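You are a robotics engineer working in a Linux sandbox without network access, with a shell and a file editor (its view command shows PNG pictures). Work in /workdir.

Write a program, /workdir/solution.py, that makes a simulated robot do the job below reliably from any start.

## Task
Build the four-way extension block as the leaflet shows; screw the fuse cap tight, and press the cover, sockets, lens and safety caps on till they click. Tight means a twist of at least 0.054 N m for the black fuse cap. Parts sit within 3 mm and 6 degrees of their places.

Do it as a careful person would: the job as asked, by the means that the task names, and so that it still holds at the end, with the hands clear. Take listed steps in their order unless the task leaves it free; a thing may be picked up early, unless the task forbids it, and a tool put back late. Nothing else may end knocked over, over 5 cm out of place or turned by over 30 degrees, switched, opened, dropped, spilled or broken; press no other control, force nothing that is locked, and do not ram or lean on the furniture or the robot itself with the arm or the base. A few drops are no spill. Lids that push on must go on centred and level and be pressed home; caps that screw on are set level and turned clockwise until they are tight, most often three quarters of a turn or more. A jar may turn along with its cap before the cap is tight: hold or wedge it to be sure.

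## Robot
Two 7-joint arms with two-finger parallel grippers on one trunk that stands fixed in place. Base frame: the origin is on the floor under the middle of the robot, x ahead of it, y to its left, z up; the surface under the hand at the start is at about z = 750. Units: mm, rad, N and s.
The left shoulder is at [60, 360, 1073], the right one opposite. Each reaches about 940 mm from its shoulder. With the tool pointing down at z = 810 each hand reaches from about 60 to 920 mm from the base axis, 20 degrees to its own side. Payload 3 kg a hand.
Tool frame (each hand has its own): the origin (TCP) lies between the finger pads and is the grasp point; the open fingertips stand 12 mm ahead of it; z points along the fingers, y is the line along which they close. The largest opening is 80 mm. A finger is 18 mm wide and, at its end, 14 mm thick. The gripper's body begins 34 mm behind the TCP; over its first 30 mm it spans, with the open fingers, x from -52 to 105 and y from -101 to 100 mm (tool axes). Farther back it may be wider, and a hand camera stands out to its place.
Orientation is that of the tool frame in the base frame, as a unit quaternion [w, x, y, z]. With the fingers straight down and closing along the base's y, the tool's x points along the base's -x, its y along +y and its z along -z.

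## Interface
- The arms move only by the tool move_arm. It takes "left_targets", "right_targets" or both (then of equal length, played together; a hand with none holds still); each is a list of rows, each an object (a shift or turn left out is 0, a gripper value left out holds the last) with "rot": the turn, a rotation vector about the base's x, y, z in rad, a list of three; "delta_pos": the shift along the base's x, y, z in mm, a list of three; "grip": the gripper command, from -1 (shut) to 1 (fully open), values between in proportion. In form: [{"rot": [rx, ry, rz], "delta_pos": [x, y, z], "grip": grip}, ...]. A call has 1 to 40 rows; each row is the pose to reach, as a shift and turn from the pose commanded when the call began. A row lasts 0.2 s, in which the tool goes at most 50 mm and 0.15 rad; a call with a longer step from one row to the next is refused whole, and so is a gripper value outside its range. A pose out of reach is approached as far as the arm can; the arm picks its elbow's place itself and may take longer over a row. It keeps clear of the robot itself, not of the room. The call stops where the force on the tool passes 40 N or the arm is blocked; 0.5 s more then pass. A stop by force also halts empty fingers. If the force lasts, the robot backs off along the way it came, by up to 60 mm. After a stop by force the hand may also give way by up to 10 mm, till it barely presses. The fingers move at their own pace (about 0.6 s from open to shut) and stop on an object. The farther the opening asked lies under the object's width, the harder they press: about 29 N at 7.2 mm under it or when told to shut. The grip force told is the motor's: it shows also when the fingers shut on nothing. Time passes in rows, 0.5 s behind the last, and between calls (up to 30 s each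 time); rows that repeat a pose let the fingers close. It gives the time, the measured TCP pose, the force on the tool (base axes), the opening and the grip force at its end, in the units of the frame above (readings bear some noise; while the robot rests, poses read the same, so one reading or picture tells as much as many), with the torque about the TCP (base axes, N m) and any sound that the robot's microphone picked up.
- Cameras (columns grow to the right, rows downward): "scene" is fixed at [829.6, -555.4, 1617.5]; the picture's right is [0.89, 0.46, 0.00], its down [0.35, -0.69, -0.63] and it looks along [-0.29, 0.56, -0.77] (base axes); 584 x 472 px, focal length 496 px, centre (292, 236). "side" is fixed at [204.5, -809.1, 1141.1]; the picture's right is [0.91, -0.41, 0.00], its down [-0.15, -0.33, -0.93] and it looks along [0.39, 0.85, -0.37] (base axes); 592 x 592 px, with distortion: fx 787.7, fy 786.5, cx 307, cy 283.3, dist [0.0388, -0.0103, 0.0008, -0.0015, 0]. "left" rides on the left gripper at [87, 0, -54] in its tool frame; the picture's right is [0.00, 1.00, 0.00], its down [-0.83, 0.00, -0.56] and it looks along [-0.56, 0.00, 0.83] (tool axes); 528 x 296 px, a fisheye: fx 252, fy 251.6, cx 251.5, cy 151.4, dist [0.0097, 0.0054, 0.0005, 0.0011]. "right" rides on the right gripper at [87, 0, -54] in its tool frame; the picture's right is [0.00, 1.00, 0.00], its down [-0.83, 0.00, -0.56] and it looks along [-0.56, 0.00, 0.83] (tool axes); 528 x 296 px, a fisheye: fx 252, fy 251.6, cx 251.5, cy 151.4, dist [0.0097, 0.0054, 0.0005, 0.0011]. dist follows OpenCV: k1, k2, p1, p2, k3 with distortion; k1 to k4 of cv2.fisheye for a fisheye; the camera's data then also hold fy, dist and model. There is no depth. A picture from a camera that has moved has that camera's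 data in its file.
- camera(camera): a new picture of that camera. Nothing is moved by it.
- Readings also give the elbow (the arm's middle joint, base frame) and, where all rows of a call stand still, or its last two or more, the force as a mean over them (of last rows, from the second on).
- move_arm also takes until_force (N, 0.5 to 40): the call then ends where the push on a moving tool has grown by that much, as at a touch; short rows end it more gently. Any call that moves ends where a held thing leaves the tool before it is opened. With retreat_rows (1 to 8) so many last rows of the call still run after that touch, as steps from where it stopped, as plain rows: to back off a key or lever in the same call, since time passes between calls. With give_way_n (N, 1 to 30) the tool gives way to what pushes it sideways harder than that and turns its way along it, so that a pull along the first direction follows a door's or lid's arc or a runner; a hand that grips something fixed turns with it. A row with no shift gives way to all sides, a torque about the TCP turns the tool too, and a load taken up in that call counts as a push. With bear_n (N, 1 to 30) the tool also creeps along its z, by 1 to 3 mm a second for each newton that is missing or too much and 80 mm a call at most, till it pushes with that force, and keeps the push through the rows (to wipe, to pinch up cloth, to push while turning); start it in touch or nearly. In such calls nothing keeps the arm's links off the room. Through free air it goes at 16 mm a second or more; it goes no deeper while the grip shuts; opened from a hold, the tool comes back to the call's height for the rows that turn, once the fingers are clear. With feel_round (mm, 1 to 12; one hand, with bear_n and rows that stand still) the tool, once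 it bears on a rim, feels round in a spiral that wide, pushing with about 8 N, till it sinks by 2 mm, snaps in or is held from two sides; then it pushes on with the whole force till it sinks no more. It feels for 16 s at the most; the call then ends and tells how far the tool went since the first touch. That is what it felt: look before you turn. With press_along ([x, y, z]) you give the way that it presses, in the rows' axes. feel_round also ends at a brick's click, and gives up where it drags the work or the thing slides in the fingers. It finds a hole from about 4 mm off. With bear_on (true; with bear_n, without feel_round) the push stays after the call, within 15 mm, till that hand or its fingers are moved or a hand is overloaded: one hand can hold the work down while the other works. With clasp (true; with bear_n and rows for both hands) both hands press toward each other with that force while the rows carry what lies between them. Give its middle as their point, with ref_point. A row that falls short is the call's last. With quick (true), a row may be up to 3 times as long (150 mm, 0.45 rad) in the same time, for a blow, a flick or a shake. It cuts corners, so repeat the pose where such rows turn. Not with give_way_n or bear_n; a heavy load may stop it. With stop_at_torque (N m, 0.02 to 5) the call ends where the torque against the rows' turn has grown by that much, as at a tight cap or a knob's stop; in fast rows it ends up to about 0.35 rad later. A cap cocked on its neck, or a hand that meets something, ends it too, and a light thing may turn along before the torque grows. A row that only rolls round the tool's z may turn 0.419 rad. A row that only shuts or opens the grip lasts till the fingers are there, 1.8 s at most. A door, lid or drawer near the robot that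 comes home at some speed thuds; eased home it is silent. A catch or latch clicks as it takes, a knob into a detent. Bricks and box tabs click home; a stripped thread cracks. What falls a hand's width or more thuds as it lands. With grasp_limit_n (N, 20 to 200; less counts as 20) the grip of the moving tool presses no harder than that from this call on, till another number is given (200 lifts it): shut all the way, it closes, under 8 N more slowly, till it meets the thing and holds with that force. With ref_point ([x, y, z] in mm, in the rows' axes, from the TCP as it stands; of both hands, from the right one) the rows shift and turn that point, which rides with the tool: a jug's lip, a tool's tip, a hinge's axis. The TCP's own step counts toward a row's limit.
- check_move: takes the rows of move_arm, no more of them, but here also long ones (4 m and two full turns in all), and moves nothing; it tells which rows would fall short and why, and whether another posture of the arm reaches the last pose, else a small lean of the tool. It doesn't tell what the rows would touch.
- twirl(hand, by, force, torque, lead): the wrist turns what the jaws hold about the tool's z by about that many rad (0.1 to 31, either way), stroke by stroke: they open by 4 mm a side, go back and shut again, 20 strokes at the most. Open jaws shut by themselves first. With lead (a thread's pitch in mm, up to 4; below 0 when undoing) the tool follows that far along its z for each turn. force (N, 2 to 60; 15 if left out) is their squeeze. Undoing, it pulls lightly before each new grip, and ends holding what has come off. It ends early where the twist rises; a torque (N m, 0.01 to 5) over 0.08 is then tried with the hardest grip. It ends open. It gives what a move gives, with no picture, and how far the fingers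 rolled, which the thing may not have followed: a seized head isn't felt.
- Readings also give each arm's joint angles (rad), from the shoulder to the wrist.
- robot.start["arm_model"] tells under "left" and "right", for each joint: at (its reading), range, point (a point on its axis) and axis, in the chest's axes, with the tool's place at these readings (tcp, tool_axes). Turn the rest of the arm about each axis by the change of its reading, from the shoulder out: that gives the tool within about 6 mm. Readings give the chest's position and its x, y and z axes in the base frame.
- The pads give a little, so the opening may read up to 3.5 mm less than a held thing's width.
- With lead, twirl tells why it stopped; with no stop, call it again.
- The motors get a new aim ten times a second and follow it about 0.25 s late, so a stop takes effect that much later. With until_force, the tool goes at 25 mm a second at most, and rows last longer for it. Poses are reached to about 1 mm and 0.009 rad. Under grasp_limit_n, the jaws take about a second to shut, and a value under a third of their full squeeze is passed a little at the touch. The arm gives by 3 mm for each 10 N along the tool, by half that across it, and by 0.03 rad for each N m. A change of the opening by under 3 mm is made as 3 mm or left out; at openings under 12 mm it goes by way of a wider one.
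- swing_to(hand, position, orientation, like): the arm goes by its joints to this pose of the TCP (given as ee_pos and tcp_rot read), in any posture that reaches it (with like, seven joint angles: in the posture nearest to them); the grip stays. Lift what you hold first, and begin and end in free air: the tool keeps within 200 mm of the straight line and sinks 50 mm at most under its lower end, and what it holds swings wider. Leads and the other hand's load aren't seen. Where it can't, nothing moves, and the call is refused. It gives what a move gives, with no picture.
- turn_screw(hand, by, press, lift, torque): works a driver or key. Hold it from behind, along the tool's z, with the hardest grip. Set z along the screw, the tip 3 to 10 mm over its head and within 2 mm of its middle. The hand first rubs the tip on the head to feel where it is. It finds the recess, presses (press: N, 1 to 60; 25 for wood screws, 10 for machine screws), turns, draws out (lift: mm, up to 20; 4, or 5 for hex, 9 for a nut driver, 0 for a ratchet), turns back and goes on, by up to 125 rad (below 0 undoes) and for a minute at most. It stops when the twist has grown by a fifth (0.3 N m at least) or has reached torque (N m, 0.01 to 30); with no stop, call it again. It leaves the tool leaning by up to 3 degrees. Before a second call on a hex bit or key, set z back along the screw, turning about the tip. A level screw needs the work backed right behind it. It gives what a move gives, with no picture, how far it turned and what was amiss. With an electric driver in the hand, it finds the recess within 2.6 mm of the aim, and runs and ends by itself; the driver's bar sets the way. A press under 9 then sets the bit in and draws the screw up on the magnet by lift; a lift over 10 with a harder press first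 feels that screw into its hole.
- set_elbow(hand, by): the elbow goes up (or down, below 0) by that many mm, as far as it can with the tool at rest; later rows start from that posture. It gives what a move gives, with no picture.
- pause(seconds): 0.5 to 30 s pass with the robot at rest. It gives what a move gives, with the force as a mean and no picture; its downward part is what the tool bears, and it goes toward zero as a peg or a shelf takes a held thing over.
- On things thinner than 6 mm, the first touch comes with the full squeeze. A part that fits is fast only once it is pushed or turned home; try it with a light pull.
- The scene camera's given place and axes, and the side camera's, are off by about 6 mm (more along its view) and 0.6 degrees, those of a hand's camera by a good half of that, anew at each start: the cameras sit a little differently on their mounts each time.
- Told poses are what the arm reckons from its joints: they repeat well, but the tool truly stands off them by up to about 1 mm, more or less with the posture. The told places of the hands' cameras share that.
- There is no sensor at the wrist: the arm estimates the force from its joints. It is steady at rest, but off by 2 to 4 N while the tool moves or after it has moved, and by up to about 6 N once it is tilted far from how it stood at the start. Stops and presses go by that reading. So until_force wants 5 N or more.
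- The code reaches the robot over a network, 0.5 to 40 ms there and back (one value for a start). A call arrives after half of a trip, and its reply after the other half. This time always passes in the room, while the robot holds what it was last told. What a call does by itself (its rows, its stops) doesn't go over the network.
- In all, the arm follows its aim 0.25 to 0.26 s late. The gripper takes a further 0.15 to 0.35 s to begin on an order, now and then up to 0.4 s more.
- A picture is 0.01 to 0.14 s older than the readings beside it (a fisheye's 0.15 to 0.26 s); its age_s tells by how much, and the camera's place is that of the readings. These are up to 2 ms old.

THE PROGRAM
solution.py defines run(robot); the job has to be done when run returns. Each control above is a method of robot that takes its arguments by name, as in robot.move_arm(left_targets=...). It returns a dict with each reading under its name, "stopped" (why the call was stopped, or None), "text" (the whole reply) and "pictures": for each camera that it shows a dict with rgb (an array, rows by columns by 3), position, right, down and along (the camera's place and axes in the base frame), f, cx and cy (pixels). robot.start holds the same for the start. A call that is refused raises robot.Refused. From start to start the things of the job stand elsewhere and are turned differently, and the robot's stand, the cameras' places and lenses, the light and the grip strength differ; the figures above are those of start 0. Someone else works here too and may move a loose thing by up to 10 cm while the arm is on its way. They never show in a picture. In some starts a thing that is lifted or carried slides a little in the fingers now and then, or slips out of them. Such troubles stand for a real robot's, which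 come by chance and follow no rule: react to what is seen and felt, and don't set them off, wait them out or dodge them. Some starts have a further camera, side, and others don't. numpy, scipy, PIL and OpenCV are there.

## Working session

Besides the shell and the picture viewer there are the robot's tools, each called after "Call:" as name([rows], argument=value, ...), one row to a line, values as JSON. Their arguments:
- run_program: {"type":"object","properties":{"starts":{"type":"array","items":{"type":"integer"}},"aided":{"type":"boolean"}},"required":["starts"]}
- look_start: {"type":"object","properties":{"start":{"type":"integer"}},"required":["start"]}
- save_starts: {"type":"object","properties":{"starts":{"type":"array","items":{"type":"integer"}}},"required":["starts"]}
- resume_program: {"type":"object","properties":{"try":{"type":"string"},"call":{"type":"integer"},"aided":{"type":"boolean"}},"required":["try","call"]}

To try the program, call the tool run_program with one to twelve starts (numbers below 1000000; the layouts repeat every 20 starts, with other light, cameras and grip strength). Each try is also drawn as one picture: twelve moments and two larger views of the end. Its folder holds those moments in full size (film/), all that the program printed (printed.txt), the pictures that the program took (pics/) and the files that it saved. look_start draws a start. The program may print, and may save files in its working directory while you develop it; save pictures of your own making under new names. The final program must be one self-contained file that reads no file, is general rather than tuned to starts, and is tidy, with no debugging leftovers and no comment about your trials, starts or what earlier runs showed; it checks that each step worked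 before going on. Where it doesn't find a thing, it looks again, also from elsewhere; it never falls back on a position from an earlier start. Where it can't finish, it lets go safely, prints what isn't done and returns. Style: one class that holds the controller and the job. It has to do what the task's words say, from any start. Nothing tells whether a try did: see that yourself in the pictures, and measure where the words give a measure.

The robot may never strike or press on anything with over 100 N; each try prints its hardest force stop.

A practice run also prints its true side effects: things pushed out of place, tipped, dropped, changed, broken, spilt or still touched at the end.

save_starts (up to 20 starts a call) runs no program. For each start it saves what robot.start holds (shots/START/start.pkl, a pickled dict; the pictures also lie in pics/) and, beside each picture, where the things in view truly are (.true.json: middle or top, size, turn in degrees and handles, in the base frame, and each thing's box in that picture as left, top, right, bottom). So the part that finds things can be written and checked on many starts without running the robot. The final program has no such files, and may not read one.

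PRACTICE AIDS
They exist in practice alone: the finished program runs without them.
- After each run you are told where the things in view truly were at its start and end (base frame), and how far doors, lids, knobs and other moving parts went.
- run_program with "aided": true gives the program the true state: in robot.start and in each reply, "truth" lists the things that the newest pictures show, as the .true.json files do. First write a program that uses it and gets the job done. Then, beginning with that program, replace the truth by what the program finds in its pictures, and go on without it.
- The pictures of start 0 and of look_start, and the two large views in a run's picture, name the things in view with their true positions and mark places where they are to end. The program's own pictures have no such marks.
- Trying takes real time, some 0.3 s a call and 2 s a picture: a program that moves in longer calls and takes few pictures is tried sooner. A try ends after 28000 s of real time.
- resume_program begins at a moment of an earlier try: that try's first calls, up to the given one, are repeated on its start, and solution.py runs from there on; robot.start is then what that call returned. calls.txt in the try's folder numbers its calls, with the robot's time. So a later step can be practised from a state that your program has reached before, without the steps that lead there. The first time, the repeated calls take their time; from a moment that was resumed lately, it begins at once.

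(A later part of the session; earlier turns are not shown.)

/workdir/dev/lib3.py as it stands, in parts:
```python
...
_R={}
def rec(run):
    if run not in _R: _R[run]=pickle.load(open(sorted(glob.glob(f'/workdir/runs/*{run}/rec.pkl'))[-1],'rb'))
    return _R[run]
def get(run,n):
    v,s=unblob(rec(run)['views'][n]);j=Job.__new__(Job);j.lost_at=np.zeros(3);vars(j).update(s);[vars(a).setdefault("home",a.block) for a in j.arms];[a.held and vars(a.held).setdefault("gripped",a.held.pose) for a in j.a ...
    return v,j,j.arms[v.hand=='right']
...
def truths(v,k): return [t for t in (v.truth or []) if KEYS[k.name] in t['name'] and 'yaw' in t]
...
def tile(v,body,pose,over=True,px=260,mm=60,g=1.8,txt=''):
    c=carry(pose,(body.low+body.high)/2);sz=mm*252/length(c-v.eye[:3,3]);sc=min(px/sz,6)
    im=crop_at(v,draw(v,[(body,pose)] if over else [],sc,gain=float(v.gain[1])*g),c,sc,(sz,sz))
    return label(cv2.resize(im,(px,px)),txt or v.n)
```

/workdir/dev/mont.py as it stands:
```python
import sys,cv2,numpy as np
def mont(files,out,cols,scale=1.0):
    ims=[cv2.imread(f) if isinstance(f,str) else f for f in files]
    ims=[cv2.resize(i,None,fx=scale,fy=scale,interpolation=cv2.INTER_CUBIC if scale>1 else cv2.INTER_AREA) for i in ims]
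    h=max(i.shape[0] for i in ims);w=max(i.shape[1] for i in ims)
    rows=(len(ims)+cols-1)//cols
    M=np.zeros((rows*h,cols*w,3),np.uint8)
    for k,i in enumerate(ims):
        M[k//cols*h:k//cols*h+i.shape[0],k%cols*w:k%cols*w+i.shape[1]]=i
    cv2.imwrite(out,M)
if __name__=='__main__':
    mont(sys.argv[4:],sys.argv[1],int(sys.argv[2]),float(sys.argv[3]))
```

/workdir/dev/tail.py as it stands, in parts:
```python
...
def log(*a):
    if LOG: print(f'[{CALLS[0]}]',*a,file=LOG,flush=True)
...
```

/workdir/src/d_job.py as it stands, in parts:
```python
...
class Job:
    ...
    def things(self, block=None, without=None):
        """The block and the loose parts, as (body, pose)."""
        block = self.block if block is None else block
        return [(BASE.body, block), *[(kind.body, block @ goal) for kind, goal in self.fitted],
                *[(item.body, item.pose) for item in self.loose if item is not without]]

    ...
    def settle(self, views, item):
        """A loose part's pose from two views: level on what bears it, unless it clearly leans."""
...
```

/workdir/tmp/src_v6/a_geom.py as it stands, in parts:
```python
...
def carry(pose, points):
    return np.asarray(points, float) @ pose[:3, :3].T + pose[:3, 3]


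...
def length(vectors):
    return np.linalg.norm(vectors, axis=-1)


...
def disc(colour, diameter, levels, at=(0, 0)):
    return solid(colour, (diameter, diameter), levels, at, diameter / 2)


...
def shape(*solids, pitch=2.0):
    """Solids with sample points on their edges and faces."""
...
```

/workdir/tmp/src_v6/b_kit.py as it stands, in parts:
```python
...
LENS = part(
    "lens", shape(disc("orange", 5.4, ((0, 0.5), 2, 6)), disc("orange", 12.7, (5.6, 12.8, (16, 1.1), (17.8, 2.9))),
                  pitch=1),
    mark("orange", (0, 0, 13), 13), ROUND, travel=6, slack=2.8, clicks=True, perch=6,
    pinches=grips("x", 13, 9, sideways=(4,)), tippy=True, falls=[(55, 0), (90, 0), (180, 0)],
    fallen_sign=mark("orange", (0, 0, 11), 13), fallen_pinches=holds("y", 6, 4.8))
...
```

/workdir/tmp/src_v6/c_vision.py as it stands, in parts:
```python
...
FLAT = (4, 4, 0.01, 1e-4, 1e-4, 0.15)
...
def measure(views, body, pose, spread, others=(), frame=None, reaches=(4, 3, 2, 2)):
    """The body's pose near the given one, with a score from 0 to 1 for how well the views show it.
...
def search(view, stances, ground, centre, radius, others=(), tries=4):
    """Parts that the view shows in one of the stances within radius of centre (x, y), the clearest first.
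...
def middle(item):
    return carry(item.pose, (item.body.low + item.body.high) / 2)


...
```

View /workdir/tmp/m.png

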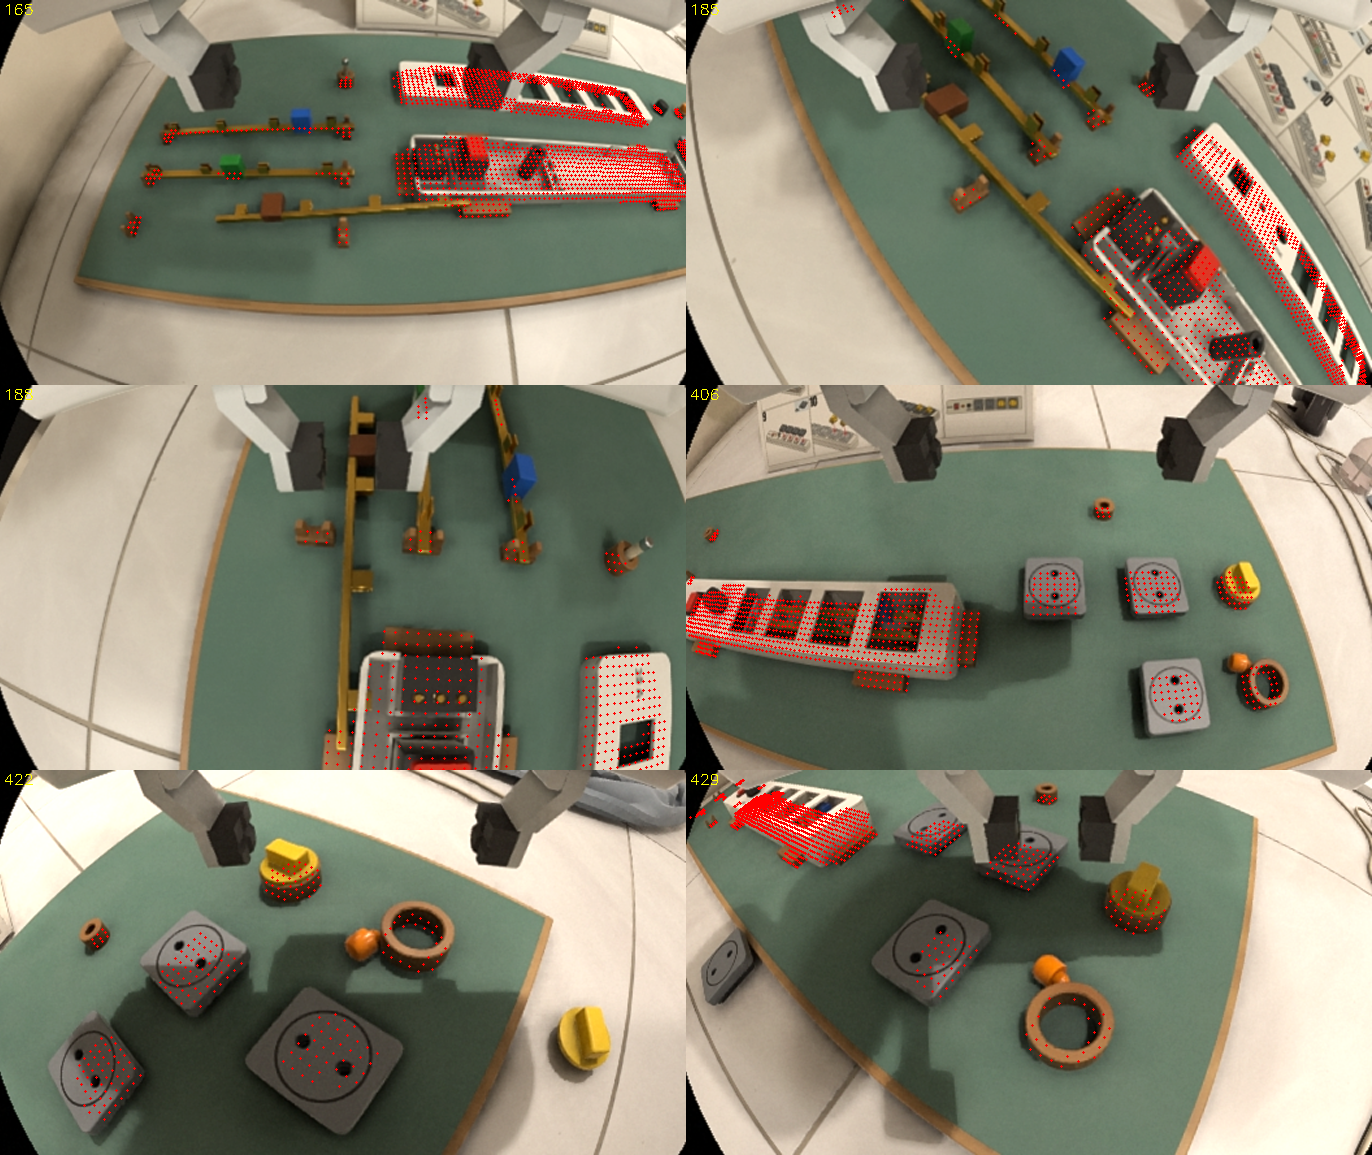

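```bash
cd /workdir && python3 - <<'E'
import glob,re
for f in sorted(glob.glob('runs/*/log.txt')):
    if int(f[5:8])<18: continue
    L=open(f).read().splitlines();ex=None
    for i,l in enumerate(L):
        if 'EXAMINE True' in l: ex=l
        if ' pinch ' in l and ('RESCUE' in l or 'FETCH' in l or re.search(r'cost [3-9]\d',l)):
            nxt=[x for x in L[i+1:i+60] if 'PINCH FAILED' in x or 'handover' in x or ' pinch ' in x or 'set_down' in x][:1]
            ok='FAIL' if nxt and 'FAILED' in nxt[0] else 'ok'
            e=re.search(r'T-err\((.*?)\)',ex or '');p=re.search(r'T-err\((.*?)\)',l)
            print(f[5:-8],l[:6],re.search(r'True (.*?) \(',ex).group(1) if ex else '',re.search(r'cost (\S+ w\S+)',l).group(1),'| ex',e and e.group(1),'| p',p and p.group(1),ok)
E
```

```text
018_start49 [399]  lens tilt 90 21.0 w6 | ex 1.0 -0.0 -0.1 | p 0.9 0.2 -0.0 ok
018_start49 [461]  lens tilt 90 21.0 w6 | ex 1.0 -0.3 0.9 | p 1.1 -0.2 0.9 ok
018_start49 [531]  lens tilt 90 21.0 w6 | ex 1.0 -0.0 0.9 | p 1.0 -0.0 1.0 ok
018_start54 [721]  safety cap tilt 134 20.3 w23.5 | ex 0.2 -0.0 1.2 | p -0.2 -0.6 1.0 ok
018_start83 [202]  switch tilt 90 20.7 w20 | ex -0.7 0.1 0.1 | p -0.6 0.2 0.2 FAIL
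018_start83 [263]  switch tilt 90 21.3 w20 | ex -0.7 -0.0 0.1 | p -0.7 -0.2 0.1 ok
018_start83 [333]  switch tilt 90 20.3 w20 | ex -0.5 -0.7 0.1 | p 0.1 -0.7 0.0 ok
019_start46 [298]  fuse tilt 90 21.4 w6 | ex 0.6 0.5 0.9 | p 0.7 0.7 0.8 ok
019_start49 [624]  safety cap tilt 180 20.2 w23.5 | ex 1.0 -0.1 0.8 | p 1.1 -0.2 0.7 ok
019_start50 [410]  lens tilt 90 21.0 w6 | ex 0.7 0.1 -0.3 | p 0.2 -0.3 -0.2 ok
020_start46 [408]  lens tilt 90 21.0 w6 | ex 1.4 0.5 0.1 | p 1.5 0.9 0.2 ok
020_start46 [677]  safety cap tilt 180 20.4 w23.5 | ex 0.4 -0.5 0.9 | p 0.4 -0.6 0.8 ok
020_start51 [658]  safety cap tilt 180 20.2 w23.5 | ex 0.2 -0.3 1.2 | p 0.3 -0.5 0.9 ok
021_start47 [578]  lens tilt 90 21.0 w6 | ex -0.4 -0.9 -0.5 | p -0.4 -0.5 -0.5 FAIL
021_start47 [641]  lens tilt 90 21.0 w6 | ex -0.6 -0.9 -0.5 | p -0.8 -0.7 -0.5 FAIL
021_start47 [704]  lens tilt 90 21.0 w6 | ex -0.7 -0.9 -0.5 | p -0.7 -0.6 -0.5 FAIL
021_start47 [766]  lens tilt 90 21.0 w6 | ex -0.6 -0.9 -0.5 | p -0.5 -0.7 -0.6 FAIL
021_start47 [828]  lens tilt 90 21.0 w6 | ex -0.6 -1.0 -0.5 | p 0.1 1.7 -0.5 FAIL
021_start47 [888]  lens tilt 90 21.0 w6 | ex -0.5 -1.0 -0.5 | p -0.5 -0.8 -0.5 FAIL
021_start47 [949]  lens tilt 90 21.0 w6 | ex -0.5 -0.9 -0.5 | p -0.8 -1.0 -0.6 FAIL
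021_start47 [1011] lens tilt 90 21.0 w6 | ex -0.6 -1.1 -0.5 | p -0.7 -0.8 -0.5 FAIL
021_start47 [1074] lens tilt 90 21.0 w6 | ex -0.5 -0.9 -0.5 | p -0.4 -0.6 -0.6 FAIL
021_start47 [1135] lens tilt 90 21.0 w6 | ex -0.6 -0.9 -0.5 | p -0.5 -0.9 -0.5 FAIL
021_start47 [1196] lens tilt 90 21.0 w6 | ex -0.5 -0.9 -0.5 | p -0.5 -0.6 -0.5 FAIL
023_start47 [578]  lens tilt 90 30.3 w17.8 | ex -0.5 -1.0 -0.5 | p 0.2 1.5 -0.5 ok
023_start47 [637]  lens tilt 90 21.0 w6 | ex 0.3 -0.0 -0.5 | p -0.3 0.8 -0.4 ok
024_start116 [517]  socket tilt 180 20.2 w42 | ex -0.3 -0.1 0.1 | p -0.2 -0.2 -0.1 ok
025_start102 [641]  socket tilt 154 20.6 w48 | ex -0.3 -1.1 0.8 | p -2.3 1.1 3.8 ok
025_start102 [707]  socket tilt 180 20.3 w42 | ex -0.4 -0.2 0.4 | p -0.5 -0.6 0.2 ok
025_start102 [918]  safety cap tilt 0 20.4 w23.5 | ex 0.0 0.1 0.6 | p 0.3 0.5 0.9 ok
025_start102 [964]  safety cap tilt 180 20.2 w23.5 | ex -0.1 0.1 0.6 | p -0.1 0.1 0.5 ok
025_start104 [923]  safety cap tilt 180 20.2 w23.5 | ex 0.2 0.3 0.5 | p 0.3 0.5 0.5 ok
027_start106 [785]  socket tilt 180 20.3 w42 | ex 0.1 1.0 0.4 | p 0.2 0.7 0.5 ok
027_start106 [946]  safety cap tilt 180 20.3 w23.5 | ex 0.0 0.7 0.7 | p 0.2 0.5 0.8 ok
027_start108 [679]  socket tilt 180 20.4 w48 | ex 0.0 -0.3 0.3 | p -0.2 -0.0 0.0 ok
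033_start143 [188]  brown rail tilt 82 20.9 w3 | ex 0.0 -0.3 2.1 | p -0.7 -0.2 1.3 FAIL
033_start143 [248]  brown rail tilt 81 20.9 w3 | ex 0.6 0.2 0.6 | p -0.4 -0.0 1.0 FAIL
033_start143 [308]  brown rail tilt 80 20.6 w3 | ex -0.0 0.1 2.0 | p -0.6 -0.3 1.3 FAIL
033_start143 [468]  brown rail tilt 80 20.9 w3 | ex 0.3 0.0 1.9 | p -0.4 -0.1 1.2 FAIL
033_start143 [579]  brown rail tilt 81 22.4 w3 | ex 1.0 0.3 0.2 | p -0.5 0.4 3.6 ok
033_start148 [429]  lens tilt 90 20.9 w6 | ex -0.4 0.9 -0.2 | p 0.4 3.4 -0.2 FAIL
033_start148 [467]  lens tilt 90 21.0 w6 | ex -0.7 1.1 0.8 | p 0.2 3.0 0.8 FAIL
033_start148 [503]  lens tilt 90 21.0 w6 | ex -0.5 0.1 -0.2 | p -1.1 -0.0 -0.2 FAIL
033_start148 [563]  lens tilt 90 21.0 w6 | ex -0.9 0.5 -0.2 | p 0.7 -1.7 -0.2 FAIL
```

```bash
cd /workdir/dev && export OMP_NUM_THREADS=1 && cat > joint.py <<'E'
from lib3 import *
import io,contextlib
cases=[]
for f in sorted(glob.glob('/workdir/runs/*/log.txt')):
    run=f.split('/')[-2]
    if int(run[:3])<18: continue
    for l in open(f):
        if ' pinch ' in l and 'RESCUE' in l or ' pinch ' in l and re.search(r'cost [3-9]\d',l): cases.append((run,int(l[1:l.index(']')])))
def err(v,item,pose):
    c=carry(pose,(item.body.low+item.body.high)/2)
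    t=min(truths(v,item.kind),key=lambda t:length(c-t['centre']))
    return '(%4.1f %4.1f)'%tuple((c-t['centre'])[:2])
LOG=io.StringIO()
for run,n in cases:
    try:
        r=rec(run);ns=sorted(r['views']);k=ns.index(n)
        second,j,arm=get(run,n);first,j1,_=get(run,ns[k-1])
    except Exception as e: print(run,n,'skip',type(e).__name__);continue
    item=min(j.loose,key=lambda i:length(middle(i)[:2]-second.tool[:2,3]) + 50*(not i.examined))
    item1=min(j1.loose,key=lambda i:length(middle(i)-middle(item)))
    ex=[get(run,m)[0] for m in ns[max(k-8,0):k-1]]
    ex=[v for v in ex if v.who.endswith('examine') and length(v.tool[:2,3]-middle(item)[:2])<40 and v.hand==second.hand][-3:]
    out=[err(second,item,item1.pose)]
    others=j.things(without=item)
    for views in ([first,second],[*ex,first,second]):
        s=j.settle(views,item)
        f=measure([second],item.body,s.pose,(1,1,0.01,1e-4,1e-4,0.03),others)
        out.append(f'{s.score:.2f} {err(second,item,s.pose)} > {f.score:.2f} {err(second,item,f.pose)}')
    print(run,n,item.kind.name,len(ex),' | '.join(out),flush=True)
    _R.clear()
E
timeout 550 python3 joint.py
```

```text
018_start49 399 lens 3 ( 1.0 -0.0) | 0.37 ( 1.0 -0.0) > 0.34 ( 0.9  0.2) | 0.38 ( 1.0 -0.1) > 0.34 ( 1.0  0.1)Traceback (most recent call last):
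  File "/workdir/dev/joint.py", line 30, in <module>
    _R.clear()
    ^^
NameError: name '_R' is not defined. Did you mean: '_'?
```

```bash
cd /workdir/dev && export OMP_NUM_THREADS=1 && sed -i 's/    _R.clear()/    import lib3;lib3._R.clear()/' joint.py && timeout 550 python3 joint.py
```

```text
018_start49 399 lens 3 ( 1.0 -0.0) | 0.37 ( 1.0 -0.0) > 0.34 ( 0.9  0.2) | 0.38 ( 1.0 -0.1) > 0.34 ( 1.0  0.1)
018_start49 461 lens 3 ( 1.0 -0.3) | 0.37 ( 1.2 -0.4) > 0.36 ( 1.1 -0.2) | 0.36 ( 1.1 -0.4) > 0.36 ( 1.1 -0.2)
018_start49 531 lens 3 ( 1.0 -0.0) | 0.37 ( 1.1 -0.1) > 0.36 ( 1.0 -0.0) | 0.35 ( 1.1 -0.1) > 0.36 ( 1.0 -0.0)
018_start54 721 safety cap 3 ( 0.2 -0.0) | 0.70 (-0.4 -0.3) > 0.76 (-0.2 -0.6) | 0.65 ( 0.1 -0.1) > 0.75 (-0.0 -0.4)
018_start83 202 switch 3 (-0.7  0.1) | 0.48 (-0.8 -0.0) > 0.51 (-0.6  0.2) | 0.47 (-0.8  0.0) > 0.51 (-0.7  0.1)
018_start83 263 switch 3 (-0.7 -0.0) | 0.49 (-0.7 -0.2) > 0.51 (-0.7 -0.2) | 0.46 (-0.7 -0.1) > 0.51 (-0.7 -0.3)
018_start83 333 switch 3 (-0.5 -0.7) | 0.43 (-0.1 -0.5) > 0.43 ( 0.1 -0.7) | 0.49 (-0.5 -0.5) > 0.42 (-1.6 -0.4)
019_start46 298 fuse 3 ( 0.6  0.5) | 0.44 ( 0.7  0.8) > 0.53 ( 0.7  0.7) | 0.51 ( 0.7  0.5) > 0.53 ( 0.6  0.2)
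019_start49 624 safety cap 2 ( 1.0 -0.1) | 0.59 ( 1.1  0.0) > 0.54 ( 1.1 -0.2) | 0.57 ( 1.1 -0.2) > 0.52 ( 1.1 -0.3)
019_start50 410 lens 3 ( 0.7  0.1) | 0.43 ( 0.4  0.0) > 0.41 ( 0.2 -0.3) | 0.40 ( 0.6  0.0) > 0.41 ( 0.3 -0.3)
020_start46 408 lens 3 ( 1.4  0.5) | 0.45 ( 1.5  0.6) > 0.47 ( 1.5  0.9) | 0.38 ( 1.4  0.6) > 0.48 ( 1.5  0.9)
020_start46 677 safety cap 3 ( 0.4 -0.5) | 0.69 ( 0.7 -0.2) > 0.69 ( 0.4 -0.6) | 0.62 ( 0.5 -0.4) > 0.68 ( 0.4 -0.6)
020_start51 658 safety cap 2 ( 0.2 -0.3) | 0.59 ( 0.5 -0.6) > 0.61 ( 0.3 -0.5) | 0.51 ( 0.2 -0.4) > 0.60 ( 0.2 -0.4)
021_start47 578 lens 3 (-0.4 -0.9) | 0.40 (-0.4 -0.6) > 0.44 (-0.4 -0.5) | 0.35 (-0.4 -0.8) > 0.44 (-0.4 -0.7)
021_start47 641 lens 3 (-0.6 -0.9) | 0.37 (-0.5 -0.8) > 0.39 (-0.8 -0.7) | 0.35 (-0.6 -0.9) > 0.41 (-0.8 -0.8)
021_start47 704 lens 3 (-0.7 -0.9) | 0.41 (-0.7 -0.6) > 0.43 (-0.7 -0.6) | 0.36 (-0.6 -0.7) > 0.43 (-0.7 -0.5)
021_start47 766 lens 3 (-0.6 -0.9) | 0.41 (-0.5 -0.7) > 0.45 (-0.5 -0.7) | 0.37 (-0.6 -0.8) > 0.45 (-0.5 -0.8)
021_start47 828 lens 3 (-0.6 -1.0) | 0.32 ( 0.1  1.8) > 0.29 ( 0.1  1.7) | 0.27 (-0.0  1.7) > 0.30 ( 0.1  1.7)
021_start47 888 lens 3 (-0.5 -1.0) | 0.38 (-0.5 -0.9) > 0.42 (-0.5 -0.8) | 0.34 (-0.5 -0.9) > 0.42 (-0.5 -0.9)
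021_start47 949 lens 3 (-0.5 -0.9) | 0.40 (-0.6 -0.9) > 0.43 (-0.8 -1.0) | 0.36 (-0.6 -0.9) > 0.42 (-0.8 -1.0)
021_start47 1011 lens 3 (-0.6 -1.1) | 0.37 (-0.5 -0.8) > 0.40 (-0.7 -0.8) | 0.34 (-0.6 -1.0) > 0.38 (-0.7 -0.9)
021_start47 1074 lens 3 (-0.5 -0.9) | 0.42 (-0.4 -0.6) > 0.43 (-0.4 -0.6) | 0.36 (-0.5 -0.7) > 0.43 (-0.4 -0.7)
021_start47 1135 lens 3 (-0.6 -0.9) | 0.39 (-0.4 -0.8) > 0.41 (-0.5 -0.9) | 0.36 (-0.6 -0.9) > 0.41 (-0.5 -0.9)
021_start47 1196 lens 3 (-0.5 -0.9) | 0.40 (-0.4 -0.7) > 0.42 (-0.5 -0.6) | 0.35 (-0.5 -0.7) > 0.42 (-0.4 -0.7)
023_start47 578 lens 3 (-0.5 -1.0) | 0.28 ( 0.3  1.8) > 0.29 ( 0.2  1.5) | 0.26 ( 0.1  1.5) > 0.29 (-0.0  1.3)
023_start47 637 lens 0 ( 0.4  2.3) | 0.34 (-0.1  1.1) > 0.37 (-0.3  0.8) | 0.34 (-0.1  1.1) > 0.37 (-0.3  0.8)
024_start116 517 socket 3 (-0.3 -0.1) | 0.73 (-0.3 -0.2) > 0.72 (-0.2 -0.2) | 0.69 (-0.3 -0.1) > 0.72 (-0.2 -0.2)
025_start102 641 socket 3 (-0.3 -1.1) | 0.30 (-2.2  1.1) > 0.30 (-2.3  1.1) | 0.18 (-1.8  2.7) > 0.31 (-2.3  4.4)
025_start102 707 socket 3 (-0.4 -0.2) | 0.49 (-0.4 -0.4) > 0.51 (-0.5 -0.6) | 0.50 (-0.3 -0.3) > 0.51 (-0.4 -0.6)
025_start102 918 safety cap 0 ( 1.8  0.4) | 0.62 ( 0.1  0.4) > 0.69 ( 0.3  0.5) | 0.62 ( 0.1  0.4) > 0.69 ( 0.3  0.5)
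025_start102 964 safety cap 0 (-0.1  0.1) | 0.53 (-0.1  0.2) > 0.53 (-0.1  0.1) | 0.53 (-0.1  0.2) > 0.53 (-0.1  0.1)
025_start104 923 safety cap 2 ( 0.2  0.3) | 0.62 ( 0.4  0.6) > 0.60 ( 0.3  0.5) | 0.59 ( 0.2  0.4) > 0.59 ( 0.2  0.4)
027_start106 785 socket 3 ( 0.1  1.0) | 0.41 ( 0.3  0.7) > 0.26 ( 0.2  0.7) | 0.39 ( 0.2  0.8) > 0.26 ( 0.2  0.7)
027_start106 946 safety cap 2 ( 0.0  0.7) | 0.70 ( 0.3  0.6) > 0.75 ( 0.2  0.5) | 0.67 ( 0.1  0.6) > 0.75 ( 0.1  0.5)
027_start108 679 socket 0 ( 0.0 -0.3) | 0.57 (-0.0 -0.1) > 0.56 (-0.2 -0.0) | 0.57 (-0.0 -0.1) > 0.56 (-0.2 -0.0)
033_start143 188 brown rail 3 ( 0.0 -0.3) | 0.60 (-0.6 -0.2) > 0.73 (-0.7 -0.2) | 0.33 ( 0.8  0.1) > 0.27 ( 1.0  1.1)
033_start143 248 brown rail 3 ( 0.6  0.2) | 0.58 (-0.4 -0.1) > 0.72 (-0.4 -0.0) | 0.33 ( 0.9  0.3) > 0.25 ( 0.8  0.3)
033_start143 308 brown rail 3 (-0.0  0.1) | 0.58 (-0.6 -0.2) > 0.70 (-0.6 -0.3) | 0.50 ( 0.0 -0.1) > 0.58 (-0.5 -0.3)
033_start143 468 brown rail 3 ( 0.3  0.0) | 0.58 (-0.4 -0.0) > 0.70 (-0.4 -0.1) | 0.48 ( 0.2 -0.1) > 0.57 (-0.3 -0.5)
033_start143 579 brown rail 3 ( 1.0  0.3) | 0.62 (-0.5  0.0) > 0.56 (-0.5  0.4) | 0.34 ( 0.7  0.3) > 0.60 (-0.3  1.2)
033_start148 429 lens 3 (-0.4  0.9) | 0.21 ( 0.2  3.3) > 0.17 ( 0.4  3.4) | 0.18 ( 0.4  3.4) > 0.17 ( 0.4  3.5)
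033_start148 467 lens 3 (-0.7  1.1) | 0.19 (-0.2  3.2) > 0.16 ( 0.2  3.0) | 0.20 (-0.1  3.3) > 0.17 ( 0.1  3.1)
033_start148 503 lens 3 (-0.5  0.1) | 0.33 (-1.0 -0.0) > 0.37 (-1.1 -0.0) | 0.34 (-0.9  0.0) > 0.37 (-1.0 -0.0)
033_start148 563 lens 3 (-0.9  0.5) | 0.25 ( 1.0 -1.9) > 0.26 ( 0.7 -1.7) | 0.27 ( 0.8 -2.0) > 0.26 ( 0.5 -1.7)
```

```bash
cd /workdir/dev && export OMP_NUM_THREADS=1 && sed -e 's/s=j.settle(views,item)/item.pose=item1.pose;s=j.settle(views,item)/' -e "s/^for run,n in cases:/for run,n in [c for c in cases if c in (('021_start47',828),('023_start47',578),('025_start102',641),('018_start83',333),('033_start143',188)) or '148' in c[0]]:/" joint.py > joint2.py && timeout 550 python3 joint2.py; python3 - <<'E'
from lib3 import *
ims=[]
run='033_start148'
v,j,arm=get(run,426)
item=[i for i in j.loose if i.kind is LENS][0]
for n in (412,416,422,426,429):
    ims.append(tile(get(run,n)[0],LENS.body,item.pose,px=260,mm=28,g=1.3))
v,j,arm=get(run,560)
item=[i for i in j.loose if i.kind is LENS][0]
ns=sorted(rec(run)['views']);k=ns.index(563)
for n in ns[k-4:k+1]:
    ims.append(tile(get(run,n)[0],LENS.body,item.pose,px=260,mm=28,g=1.3))
mont(ims,'/workdir/tmp/m.png',5)
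E
```

```text
018_start83 333 switch 3 (-0.5 -0.7) | 0.43 (-0.1 -0.5) > 0.43 ( 0.2 -0.7) | 0.49 (-0.4 -0.5) > 0.42 (-1.6 -0.4)
021_start47 828 lens 3 (-0.6 -1.0) | 0.33 (-0.5 -0.7) > 0.31 (-0.5 -0.7) | 0.32 (-0.6 -0.9) > 0.31 (-0.6 -0.7)
023_start47 578 lens 3 (-0.5 -1.0) | 0.27 (-0.4 -0.8) > 0.26 (-0.5 -0.9) | 0.28 (-0.5 -1.0) > 0.26 (-0.5 -1.0)
025_start102 641 socket 3 (-0.3 -1.1) | 0.27 (-0.1  3.9) > 0.17 (-0.0  3.7) | 0.26 (-0.5 -1.0) > 0.31 (-0.6 -1.0)
033_start143 188 brown rail 3 ( 0.0 -0.3) | 0.60 (-0.6 -0.2) > 0.73 (-0.7 -0.2) | 0.46 (-0.0 -0.3) > 0.61 (-0.6 -0.5)
033_start148 429 lens 3 (-0.4  0.9) | 0.19 ( 0.1  0.8) > 0.19 ( 0.2  1.2) | 0.25 (-0.2  0.8) > 0.19 ( 0.1  1.1)
033_start148 467 lens 3 (-0.7  1.1) | 0.20 (-0.4  0.3) > 0.16 (-0.4  0.1) | 0.26 (-0.3  0.9) > 0.17 (-0.3  0.3)
033_start148 503 lens 3 (-0.5  0.1) | 0.33 (-1.0 -0.0) > 0.37 (-1.1 -0.0) | 0.35 (-0.8  0.0) > 0.36 (-1.0 -0.0)
033_start148 563 lens 3 (-0.9  0.5) | 0.27 (-0.8  0.2) > 0.29 (-0.8  0.2) | 0.33 (-0.9  0.4) > 0.29 (-0.8  0.3)
```

View /workdir/tmp/m.png

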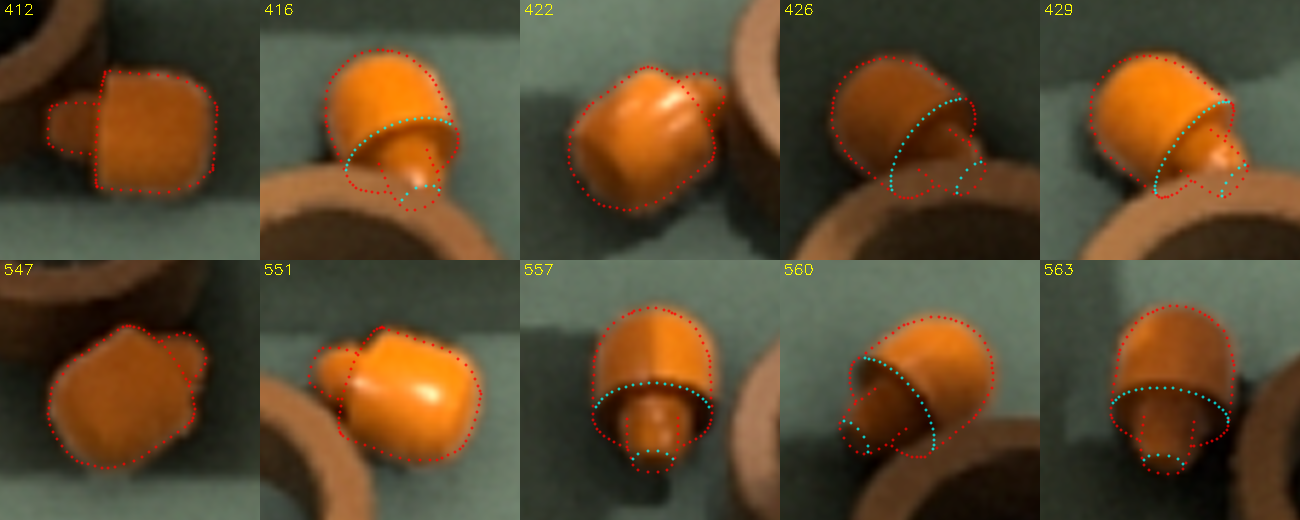

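```bash
cd /workdir/dev && cat tail.py && cat ed.py && export OMP_NUM_THREADS=1 && python3 - <<'E'
from lib3 import *
import lib3
sets=[]
for run,n in (('033_start148',503),('033_start148',563),('021_start47',578),('021_start47',828),('020_start46',408),('019_start50',410),('018_start49',399)):
    ns=sorted(rec(run)['views']);k=ns.index(n)
    v,j,arm=get(run,ns[k-1]);item=[i for i in j.loose if i.kind.name=='lens'][0]
    sets.append(([get(run,m)[0] for m in ns[k-4:k+1]],item.pose,j.things(without=item)))
for d,tip,z in ((5.4,4.4,2),(6.4,4,2),(6.4,4,3),(7,4,3),(7,3.4,3),(7,4.4,3),(7,4,4),(7.5,4,3),(7.5,4,4),(7,3.4,2.2)):
    b=shape(disc("orange", d, ((0, (d-tip)/2), z, 6)), disc("orange", 12.7, (5.6, 12.8, (16, 1.1), (17.8, 2.9))),pitch=1)
    s=[measure(vs,b,p,FLAT,o).score for vs,p,o in sets]
    print(d,tip,z,np.round(s,2),round(np.mean(s),3))
E
```

```text
# ======== dev only
import pickle,time,traceback,os,sys
np.set_printoptions(precision=1,suppress=True,linewidth=220)
LOG=None;VIEWS=[];CALLS=[0];TRUTH={};JOB=[None]
KEYS={'inlet':'inlet','switch':'switch','brown rail':'brown','green rail':'green c','blue rail':'blue c','cover':'block cover','fuse':'cartridge','fuse cap':'fuse cap','lens':'lens','socket':'socket','safety cap':'safety','base':'block base'}
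ALLK=[BASE,INLET,SWITCH,BROWN,GREEN,BLUE,COVER,FUSE,FUSE_CAP,LENS,SOCKET,SAFETY_CAP]
def log(*a):
    if LOG: print(f'[{CALLS[0]}]',*a,file=LOG,flush=True)
def fs(s): return '('+' '.join(f'{v:.1f}' for v in s[:3])+'|'+' '.join(f'{v/DEG:.1f}' for v in s[3:])+')'
def fp(p): return fs(step_between(np.eye(4),p))
def fv(v): return '('+' '.join(f'{x:.1f}' for x in v)+')'
def kind_by_body(b): return [k for k in ALLK if k.body is b or any(w.body is b for w in k.stances)][0]
def tr(body,pose):
    k=kind_by_body(body);m=carry(pose,(k.body.low+k.body.high)/2)
    L=[t for t in TRUTH.get('now',[]) if KEYS[k.name] in t['name'] and 'centre' in t]
    if not L: return ''
    t=min(L,key=lambda t:length(m-t['centre']));p=360/k.turns
    return f"T-err{fv(m-t['centre'])} yaw {(np.arctan2(pose[1,0],pose[0,0])/DEG-t['yaw']-90+p/2)%p-p/2:.0f} Ttilt {t['tilt']}"
def truths(v,k): return [t for t in (v.truth or []) if KEYS[k.name] in t['name'] and 'yaw' in t]
SLIPAT=[None];RNG=[None]
def slip(f,kw):
    h='left' if 'left_targets' in kw else 'right';arm=JOB[0].arms[h=='right'];key=h+'_targets'
    who=[x.name for x in traceback.extract_stack()]
    if not arm.held or not('bring' in who or 'pinch' in who): return f(**kw)
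    name=arm.held.way.item.kind.name
    if 'pinch' in who:
        SLIPAT[0]=None
        if SLIP.get(name,0)>0 and not arm.held.way.onward and (not ONBLOCK or arm.held.way.final and (name!='socket' or RNG[0].random()<.6)):
            SLIP[name]-=1;SLIPAT[0]=RNG[0].uniform(*SLIPD)
            if ONBLOCK: w=arm.held.way;SLIPAT[0]=length((JOB[0].block@w.target-w.source)[:2,3])+(843-arm.pose[2,3])-RNG[0].uniform(5,ONBLOCK)
    if SLIPAT[0] is None: return f(**kw)
    rows=kw[key];P=np.array([[0,0,0]]+[r['delta_pos'] for r in rows]);d=np.cumsum(length(np.diff(P,axis=0)))
    if d[-1]<SLIPAT[0]: SLIPAT[0]-=d[-1];return f(**kw)
    k=int(np.searchsorted(d,SLIPAT[0]));SLIPAT[0]=None
    rows=[dict(r) for r in rows[:k+2]]
    for r in rows[max(k-1,0):]: r['grip']=max(arm.opening+7,13)/40-1
    CALLS[0]+=1;f(**{key:rows});o=f(**{key:[{'grip':-1}]});o['stopped']='EMULATED: the held thing left the tool';return o
class Spy:
    def __init__(s,r): s.r=r;s.start=r.start;s.Refused=r.Refused
    def __getattr__(s,n):
        f=getattr(s.r,n)
        def g(**kw):
            try: o=slip(f,kw) if n=='move_arm' and SLIP else f(**kw)
            except s.Refused as e: log('REFUSED',n,str(e)[:200]);raise
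            CALLS[0]+=1
            who=[x.name for x in traceback.extract_stack()[:-1] if hasattr(Job,x.name) and x.name not in('move','run','fit')]
            if n=='camera':
                if o.get('truth'): TRUTH['now']=o['truth']
                return o
            if n=='pause' and 'heard' not in o['text']: return o
            h=kw.get('hand') or ('left' if 'left_targets' in kw else 'right')
            extra=[t[:110] for t in o['text'].split('\n') if not t.startswith(('left_','right_','chest','time_s','left joints','right joints','stopped','stops so far'))]
            st=o['stopped'] and ('touch' if 'as much as was asked' in o['stopped'] else o['stopped'][:150])
            log('  ' if who[-1:] not in(['travel'],['rise'],['swing']) or st or extra else '    ~','/'.join(who[-2:]),h[0],f"t{o['time_s']:.0f}",fv(o[h+'_ee_pos']),'F',fv(o[h+'_force']),*(['T',np.round(o[h+'_wrist_torque'],2).tolist()] if {'insert','release','bed_in'}&set(who) else []),'op',o[h+'_opening'],*(['E',fv(o[h+'_elbow']),np.round(o[h+'_joint angles'],2).tolist()] if ELBOW else [f"E{o[h+'_elbow'][1]:.0f}"]),st or '',extra or '')
            return o
        return g
def wrap(name,before=None,after=None):
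    if not hasattr(Job,name): return
    f=getattr(Job,name)
    def g(self,*a,**k):
        c=before(self,*a,**k) if before else None
        try: r=f(self,*a,**k)
        except Exception as e:
            if not isinstance(e,RuntimeError): log(traceback.format_exc())
            raise
        if after: after(self,r,c,*a,**k)
        return r
    setattr(Job,name,g)
SHARED=[x for k in ALLK for x in [k,k.body]+[w.body for w in k.stances]+list(k.stances)]+[FINGER]
class Pk(pickle.Pickler):
    def persistent_id(s,o):
        if isinstance(o,Record):
            for k in ALLK:
                if o is k: return ('k',k.name)
                if o is k.body: return ('b',k.name)
                for i,w in enumerate(k.stances):
                    if o is w.body: return ('sb',k.name,i)
                    if o is w: return ('s',k.name,i)
            if o is FINGER: return ('f',)
            if hasattr(o,'lens'): return ('v',{k:v for k,v in vars(o).items() if k not in('image','valid')})
class Up(pickle.Unpickler):
    def persistent_load(s,p):
        if p[0]=='f': return FINGER
        if p[0]=='v':
            v=view_of(p[1]['lens']);vars(v).update(p[1]);return v
        k=[k for k in ALLK if k.name==p[1]][0]
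        return k if p[0]=='k' else k.body if p[0]=='b' else k.stances[p[2]] if p[0]=='s' else k.stances[p[2]].body
def dump(o,f):
    with open(f,'wb') as h: Pk(h).dump(o)
def undump(f): return Up(open(f,'rb')).load()
import io
def blob(o):
    b=io.BytesIO();Pk(b).dump(o);return b.getvalue()
def unblob(b): return Up(io.BytesIO(b)).load()
REC={'views':{},'states':{}}
def state(j,views=True): return {k:v for k,v in vars(j).items() if k not in('robot','fit','find_block','take_stock') and (views or k!='survey_views')}
def a_look(j,v,c,arm):
    v.n=CALLS[0];v.hand=arm.name;v.truth=TRUTH.get('now');v.who='/'.join(x.name for x in traceback.extract_stack() if hasattr(Job,x.name) and x.name not in('run','look','look_from'))
    REC['views'][v.n]=blob((v,state(j,False)))
LAST=[]
_measure=measure
def measure(*a,**k):
    r=_measure(*a,**k);LAST.append(r);del LAST[300:-60];return r
_fit=fit_edges;LF=[None]
def fit_edges(*a,**k):
    LF[0]=_fit(*a,**k);return LF[0]
def b_fit(j,kind,goal,*a):
    log('=====',kind.name,len(j.fitted),f'cpu {time.process_time():.0f}');REC['states'][CALLS[0]]=blob(state(j,False))
def install():
    wrap('look',None,a_look)
    wrap('fit',b_fit)
    wrap('calibrate',None,lambda j,r,c,arm,b:log('calib',arm.name,r,f'q{LF[0].quality:.2f}',fs(step_between(MOUNT,arm.mount)),fp(arm.block),tr(BASE.body,arm.block)))
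    wrap('spot',lambda j,*a,**k:len(j.loose),lambda j,r,c,kind,*a,**k:[log('spot',kind.name,f'{i.score:.2f}',fp(i.pose)) for i in j.loose[c:]] or log('spot',kind.name,'NONE'))
    wrap('track_block',lambda *a:UB.clear(),lambda j,r,c,arm,*a:log(' block',*UB,fp(arm.block),tr(BASE.body,arm.block)))
    wrap('track_held',lambda j,arm,*a:(UB.clear(),arm.held.gripped)[1],lambda j,r,c,arm,v,*a:log(' held',*UB,fp(arm.held.pose@inverse(c)),tr(arm.held.body,v.tool@arm.held.pose)))
    wrap('settle',lambda *a:UB.clear(),lambda j,r,c,*a:log(' settle',*UB,fp(r.pose)))
    wrap('confirm',lambda *a:LAST.clear(),lambda j,r,c,v,it:log(' confirm',r,f'{max(i.score for i in LAST[:5]):.2f} {max(i.score for i in LAST):.2f}',fp(it.pose)))
    wrap('pinch',lambda j,w:log(' pinch',w.arm.name,'final' if w.final else 'RESCUE' if w.onward else 'RELAY',f'cost {w.cost:.1f} w{w.grip.width} s{LAST[-1].score:.2f}',fs(posture_of(w.arm,w.source@w.grip.frame)),'->',fs(posture_of(w.arm,w.offer if w.onward else j.block@w.target@w.grip.frame)),tr(w.item.body,w.source)),lambda j,r,c,w:r or log(' PINCH FAILED'))
    wrap('examine',None,lambda j,r,c,it:log(' EXAMINE',r,it.kind.name,f'tilt {np.arccos(np.clip(it.pose[2,2],-1,1))/DEG:.0f}',fv(middle(it)),tr(it.body,it.pose)))
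    wrap('hand_over',lambda j,w:log(' handover',f'w{w.onward.grip.width} cost {w.onward.cost:.1f}',fs(posture_of(w.onward.arm,w.onward.source@w.onward.grip.frame))),lambda j,r,c,w:r or log(' HANDOVER FAILED'))
    wrap('take',None,lambda j,r,c,*a:r or log(' TAKE FAILED',f'{LAST[-1].score:.2f}' if LAST else ''))
    wrap('insert',lambda j,arm,k,seat,*a:log(' seat',fv(seat[:3,3])),lambda j,r,c,*a:r or log(' INSERT FAILED'))
    wrap('inspect',None,lambda j,r,c,arm,k,g,*a:log(' inspect',UB[-1],*(['NONE'] if r is None else [fs(step_between(arm.block@g,r.pose)),f'misfit {misfit(k.body,r.pose,arm.block@g):.1f}']),tr(k.body,j.block@g)))
    wrap('screw_tight',lambda *a:log(' capyaw',[t['yaw'] for t in TRUTH.get('now',[]) if 'fuse cap' in t['name']]))
    wrap('mount',None,lambda j,r,c,*a:r or log(' MOUNT FAILED'))
UB=[]
_ub=unless_beaten
def unless_beaten(e,rv,*a):
    r=_ub(e,rv,*a);UB.append(f"{e.score:.2f}{'>' if r is e else '<<'}{clearest(rv).score if rv else 0:.2f}");return r
def biased(by):
    f=Job.insert
    def g(j,arm,kind,seat):
        o=(seat@arm.held.pose-seat)[:2,3]
        return f(j,arm,kind,shift(*by*unit(o))@seat if kind.slender and length(o)>40 else seat)
    Job.insert=g
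def run(robot):
    global LOG
    LOG=open('log.txt','w');install();j=JOB[0]=Job(Spy(robot));RNG[0]=np.random.default_rng(int(robot.start['left_ee_pos'][0]*10)+SEED)
    if NSLIP: SLIP.update({str(k):1 for k in RNG[0].choice(POOL,NSLIP,replace=False)});log('SLIP',SLIP)
    try:
        if RESUME:
            R=pickle.load(open(RESUME[0],'rb'));vars(j).update(unblob(R['states'][RESUME[1]]) if RESUME[1] in R['states'] else unblob(R['views'][RESUME[1]])[1]);[vars(a).setdefault('examined',False) for a in j.loose];j.note(robot.start);CALLS[0]=RESUME[1]
            j.find_block=lambda:None;ts=j.take_stock
            def once(*a): del j.take_stock,j.find_block
            j.take_stock=once
        if STOP or RESUME:
            def fit(*a):
                if STOP and len(j.fitted)>=STOP: raise RuntimeError('DEV STOP')
                if a[1] is LEAFLET[len(j.fitted)][1]: Job.fit(j,*a)
            j.fit=fit
        if EXPERIMENT: EXPERIMENT(j)
        else: j.run()
    except Exception: log(traceback.format_exc());print(traceback.format_exc()[-600:])
    log('END',f'cpu {time.process_time():.0f}');pickle.dump(REC,open('rec.pkl','wb'))
ONBLOCK=0;RESUME=None;STOP=None;EXPERIMENT=None;ELBOW=False;SLIP={};SLIPD=(15,160);SEED=0;NSLIP=0;POOL=['inlet','switch','green rail','brown rail','cover','fuse','fuse cap','lens','socket','safety cap']
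class F:
    def __init__(s,p): s.p=p if p.startswith('/') else '/workdir/'+p;s.s=open(s.p).read()
    def rep(s,a,b,n=1):
        assert s.s.count(a)==n,(s.s.count(a),a)
        s.s=s.s.replace(a,b);open(s.p,'w').write(s.s);return s
    def between(s,a,b,new):
        i=s.s.index(a);j=s.s.index(b,i);s.s=s.s[:i]+new+s.s[j:];open(s.p,'w').write(s.s);return s
G,K,V,J,T=F('src/a_geom.py'),F('src/b_kit.py'),F('src/c_vision.py'),F('src/d_job.py'),F('dev/tail.py')
5.4 4.4 2 [0.3 0.3 0.3 0.3 0.4 0.4 0.4] 0.356
6.4 4 2 [0.3 0.3 0.4 0.3 0.4 0.4 0.4] 0.373
6.4 4 3 [0.4 0.3 0.4 0.3 0.4 0.4 0.4] 0.378
7 4 3 [0.4 0.3 0.4 0.3 0.4 0.4 0.4] 0.373
7 3.4 3 [0.4 0.4 0.4 0.3 0.4 0.4 0.4] 0.384
7 4.4 3 [0.3 0.3 0.4 0.3 0.4 0.4 0.4] 0.369
7 4 4 [0.4 0.3 0.4 0.3 0.4 0.4 0.4] 0.379
7.5 4 3 [0.4 0.4 0.4 0.3 0.4 0.4 0.4] 0.374
7.5 4 4 [0.4 0.4 0.4 0.3 0.4 0.4 0.4] 0.378
7 3.4 2.2 [0.4 0.4 0.4 0.3 0.4 0.4 0.4] 0.382
```

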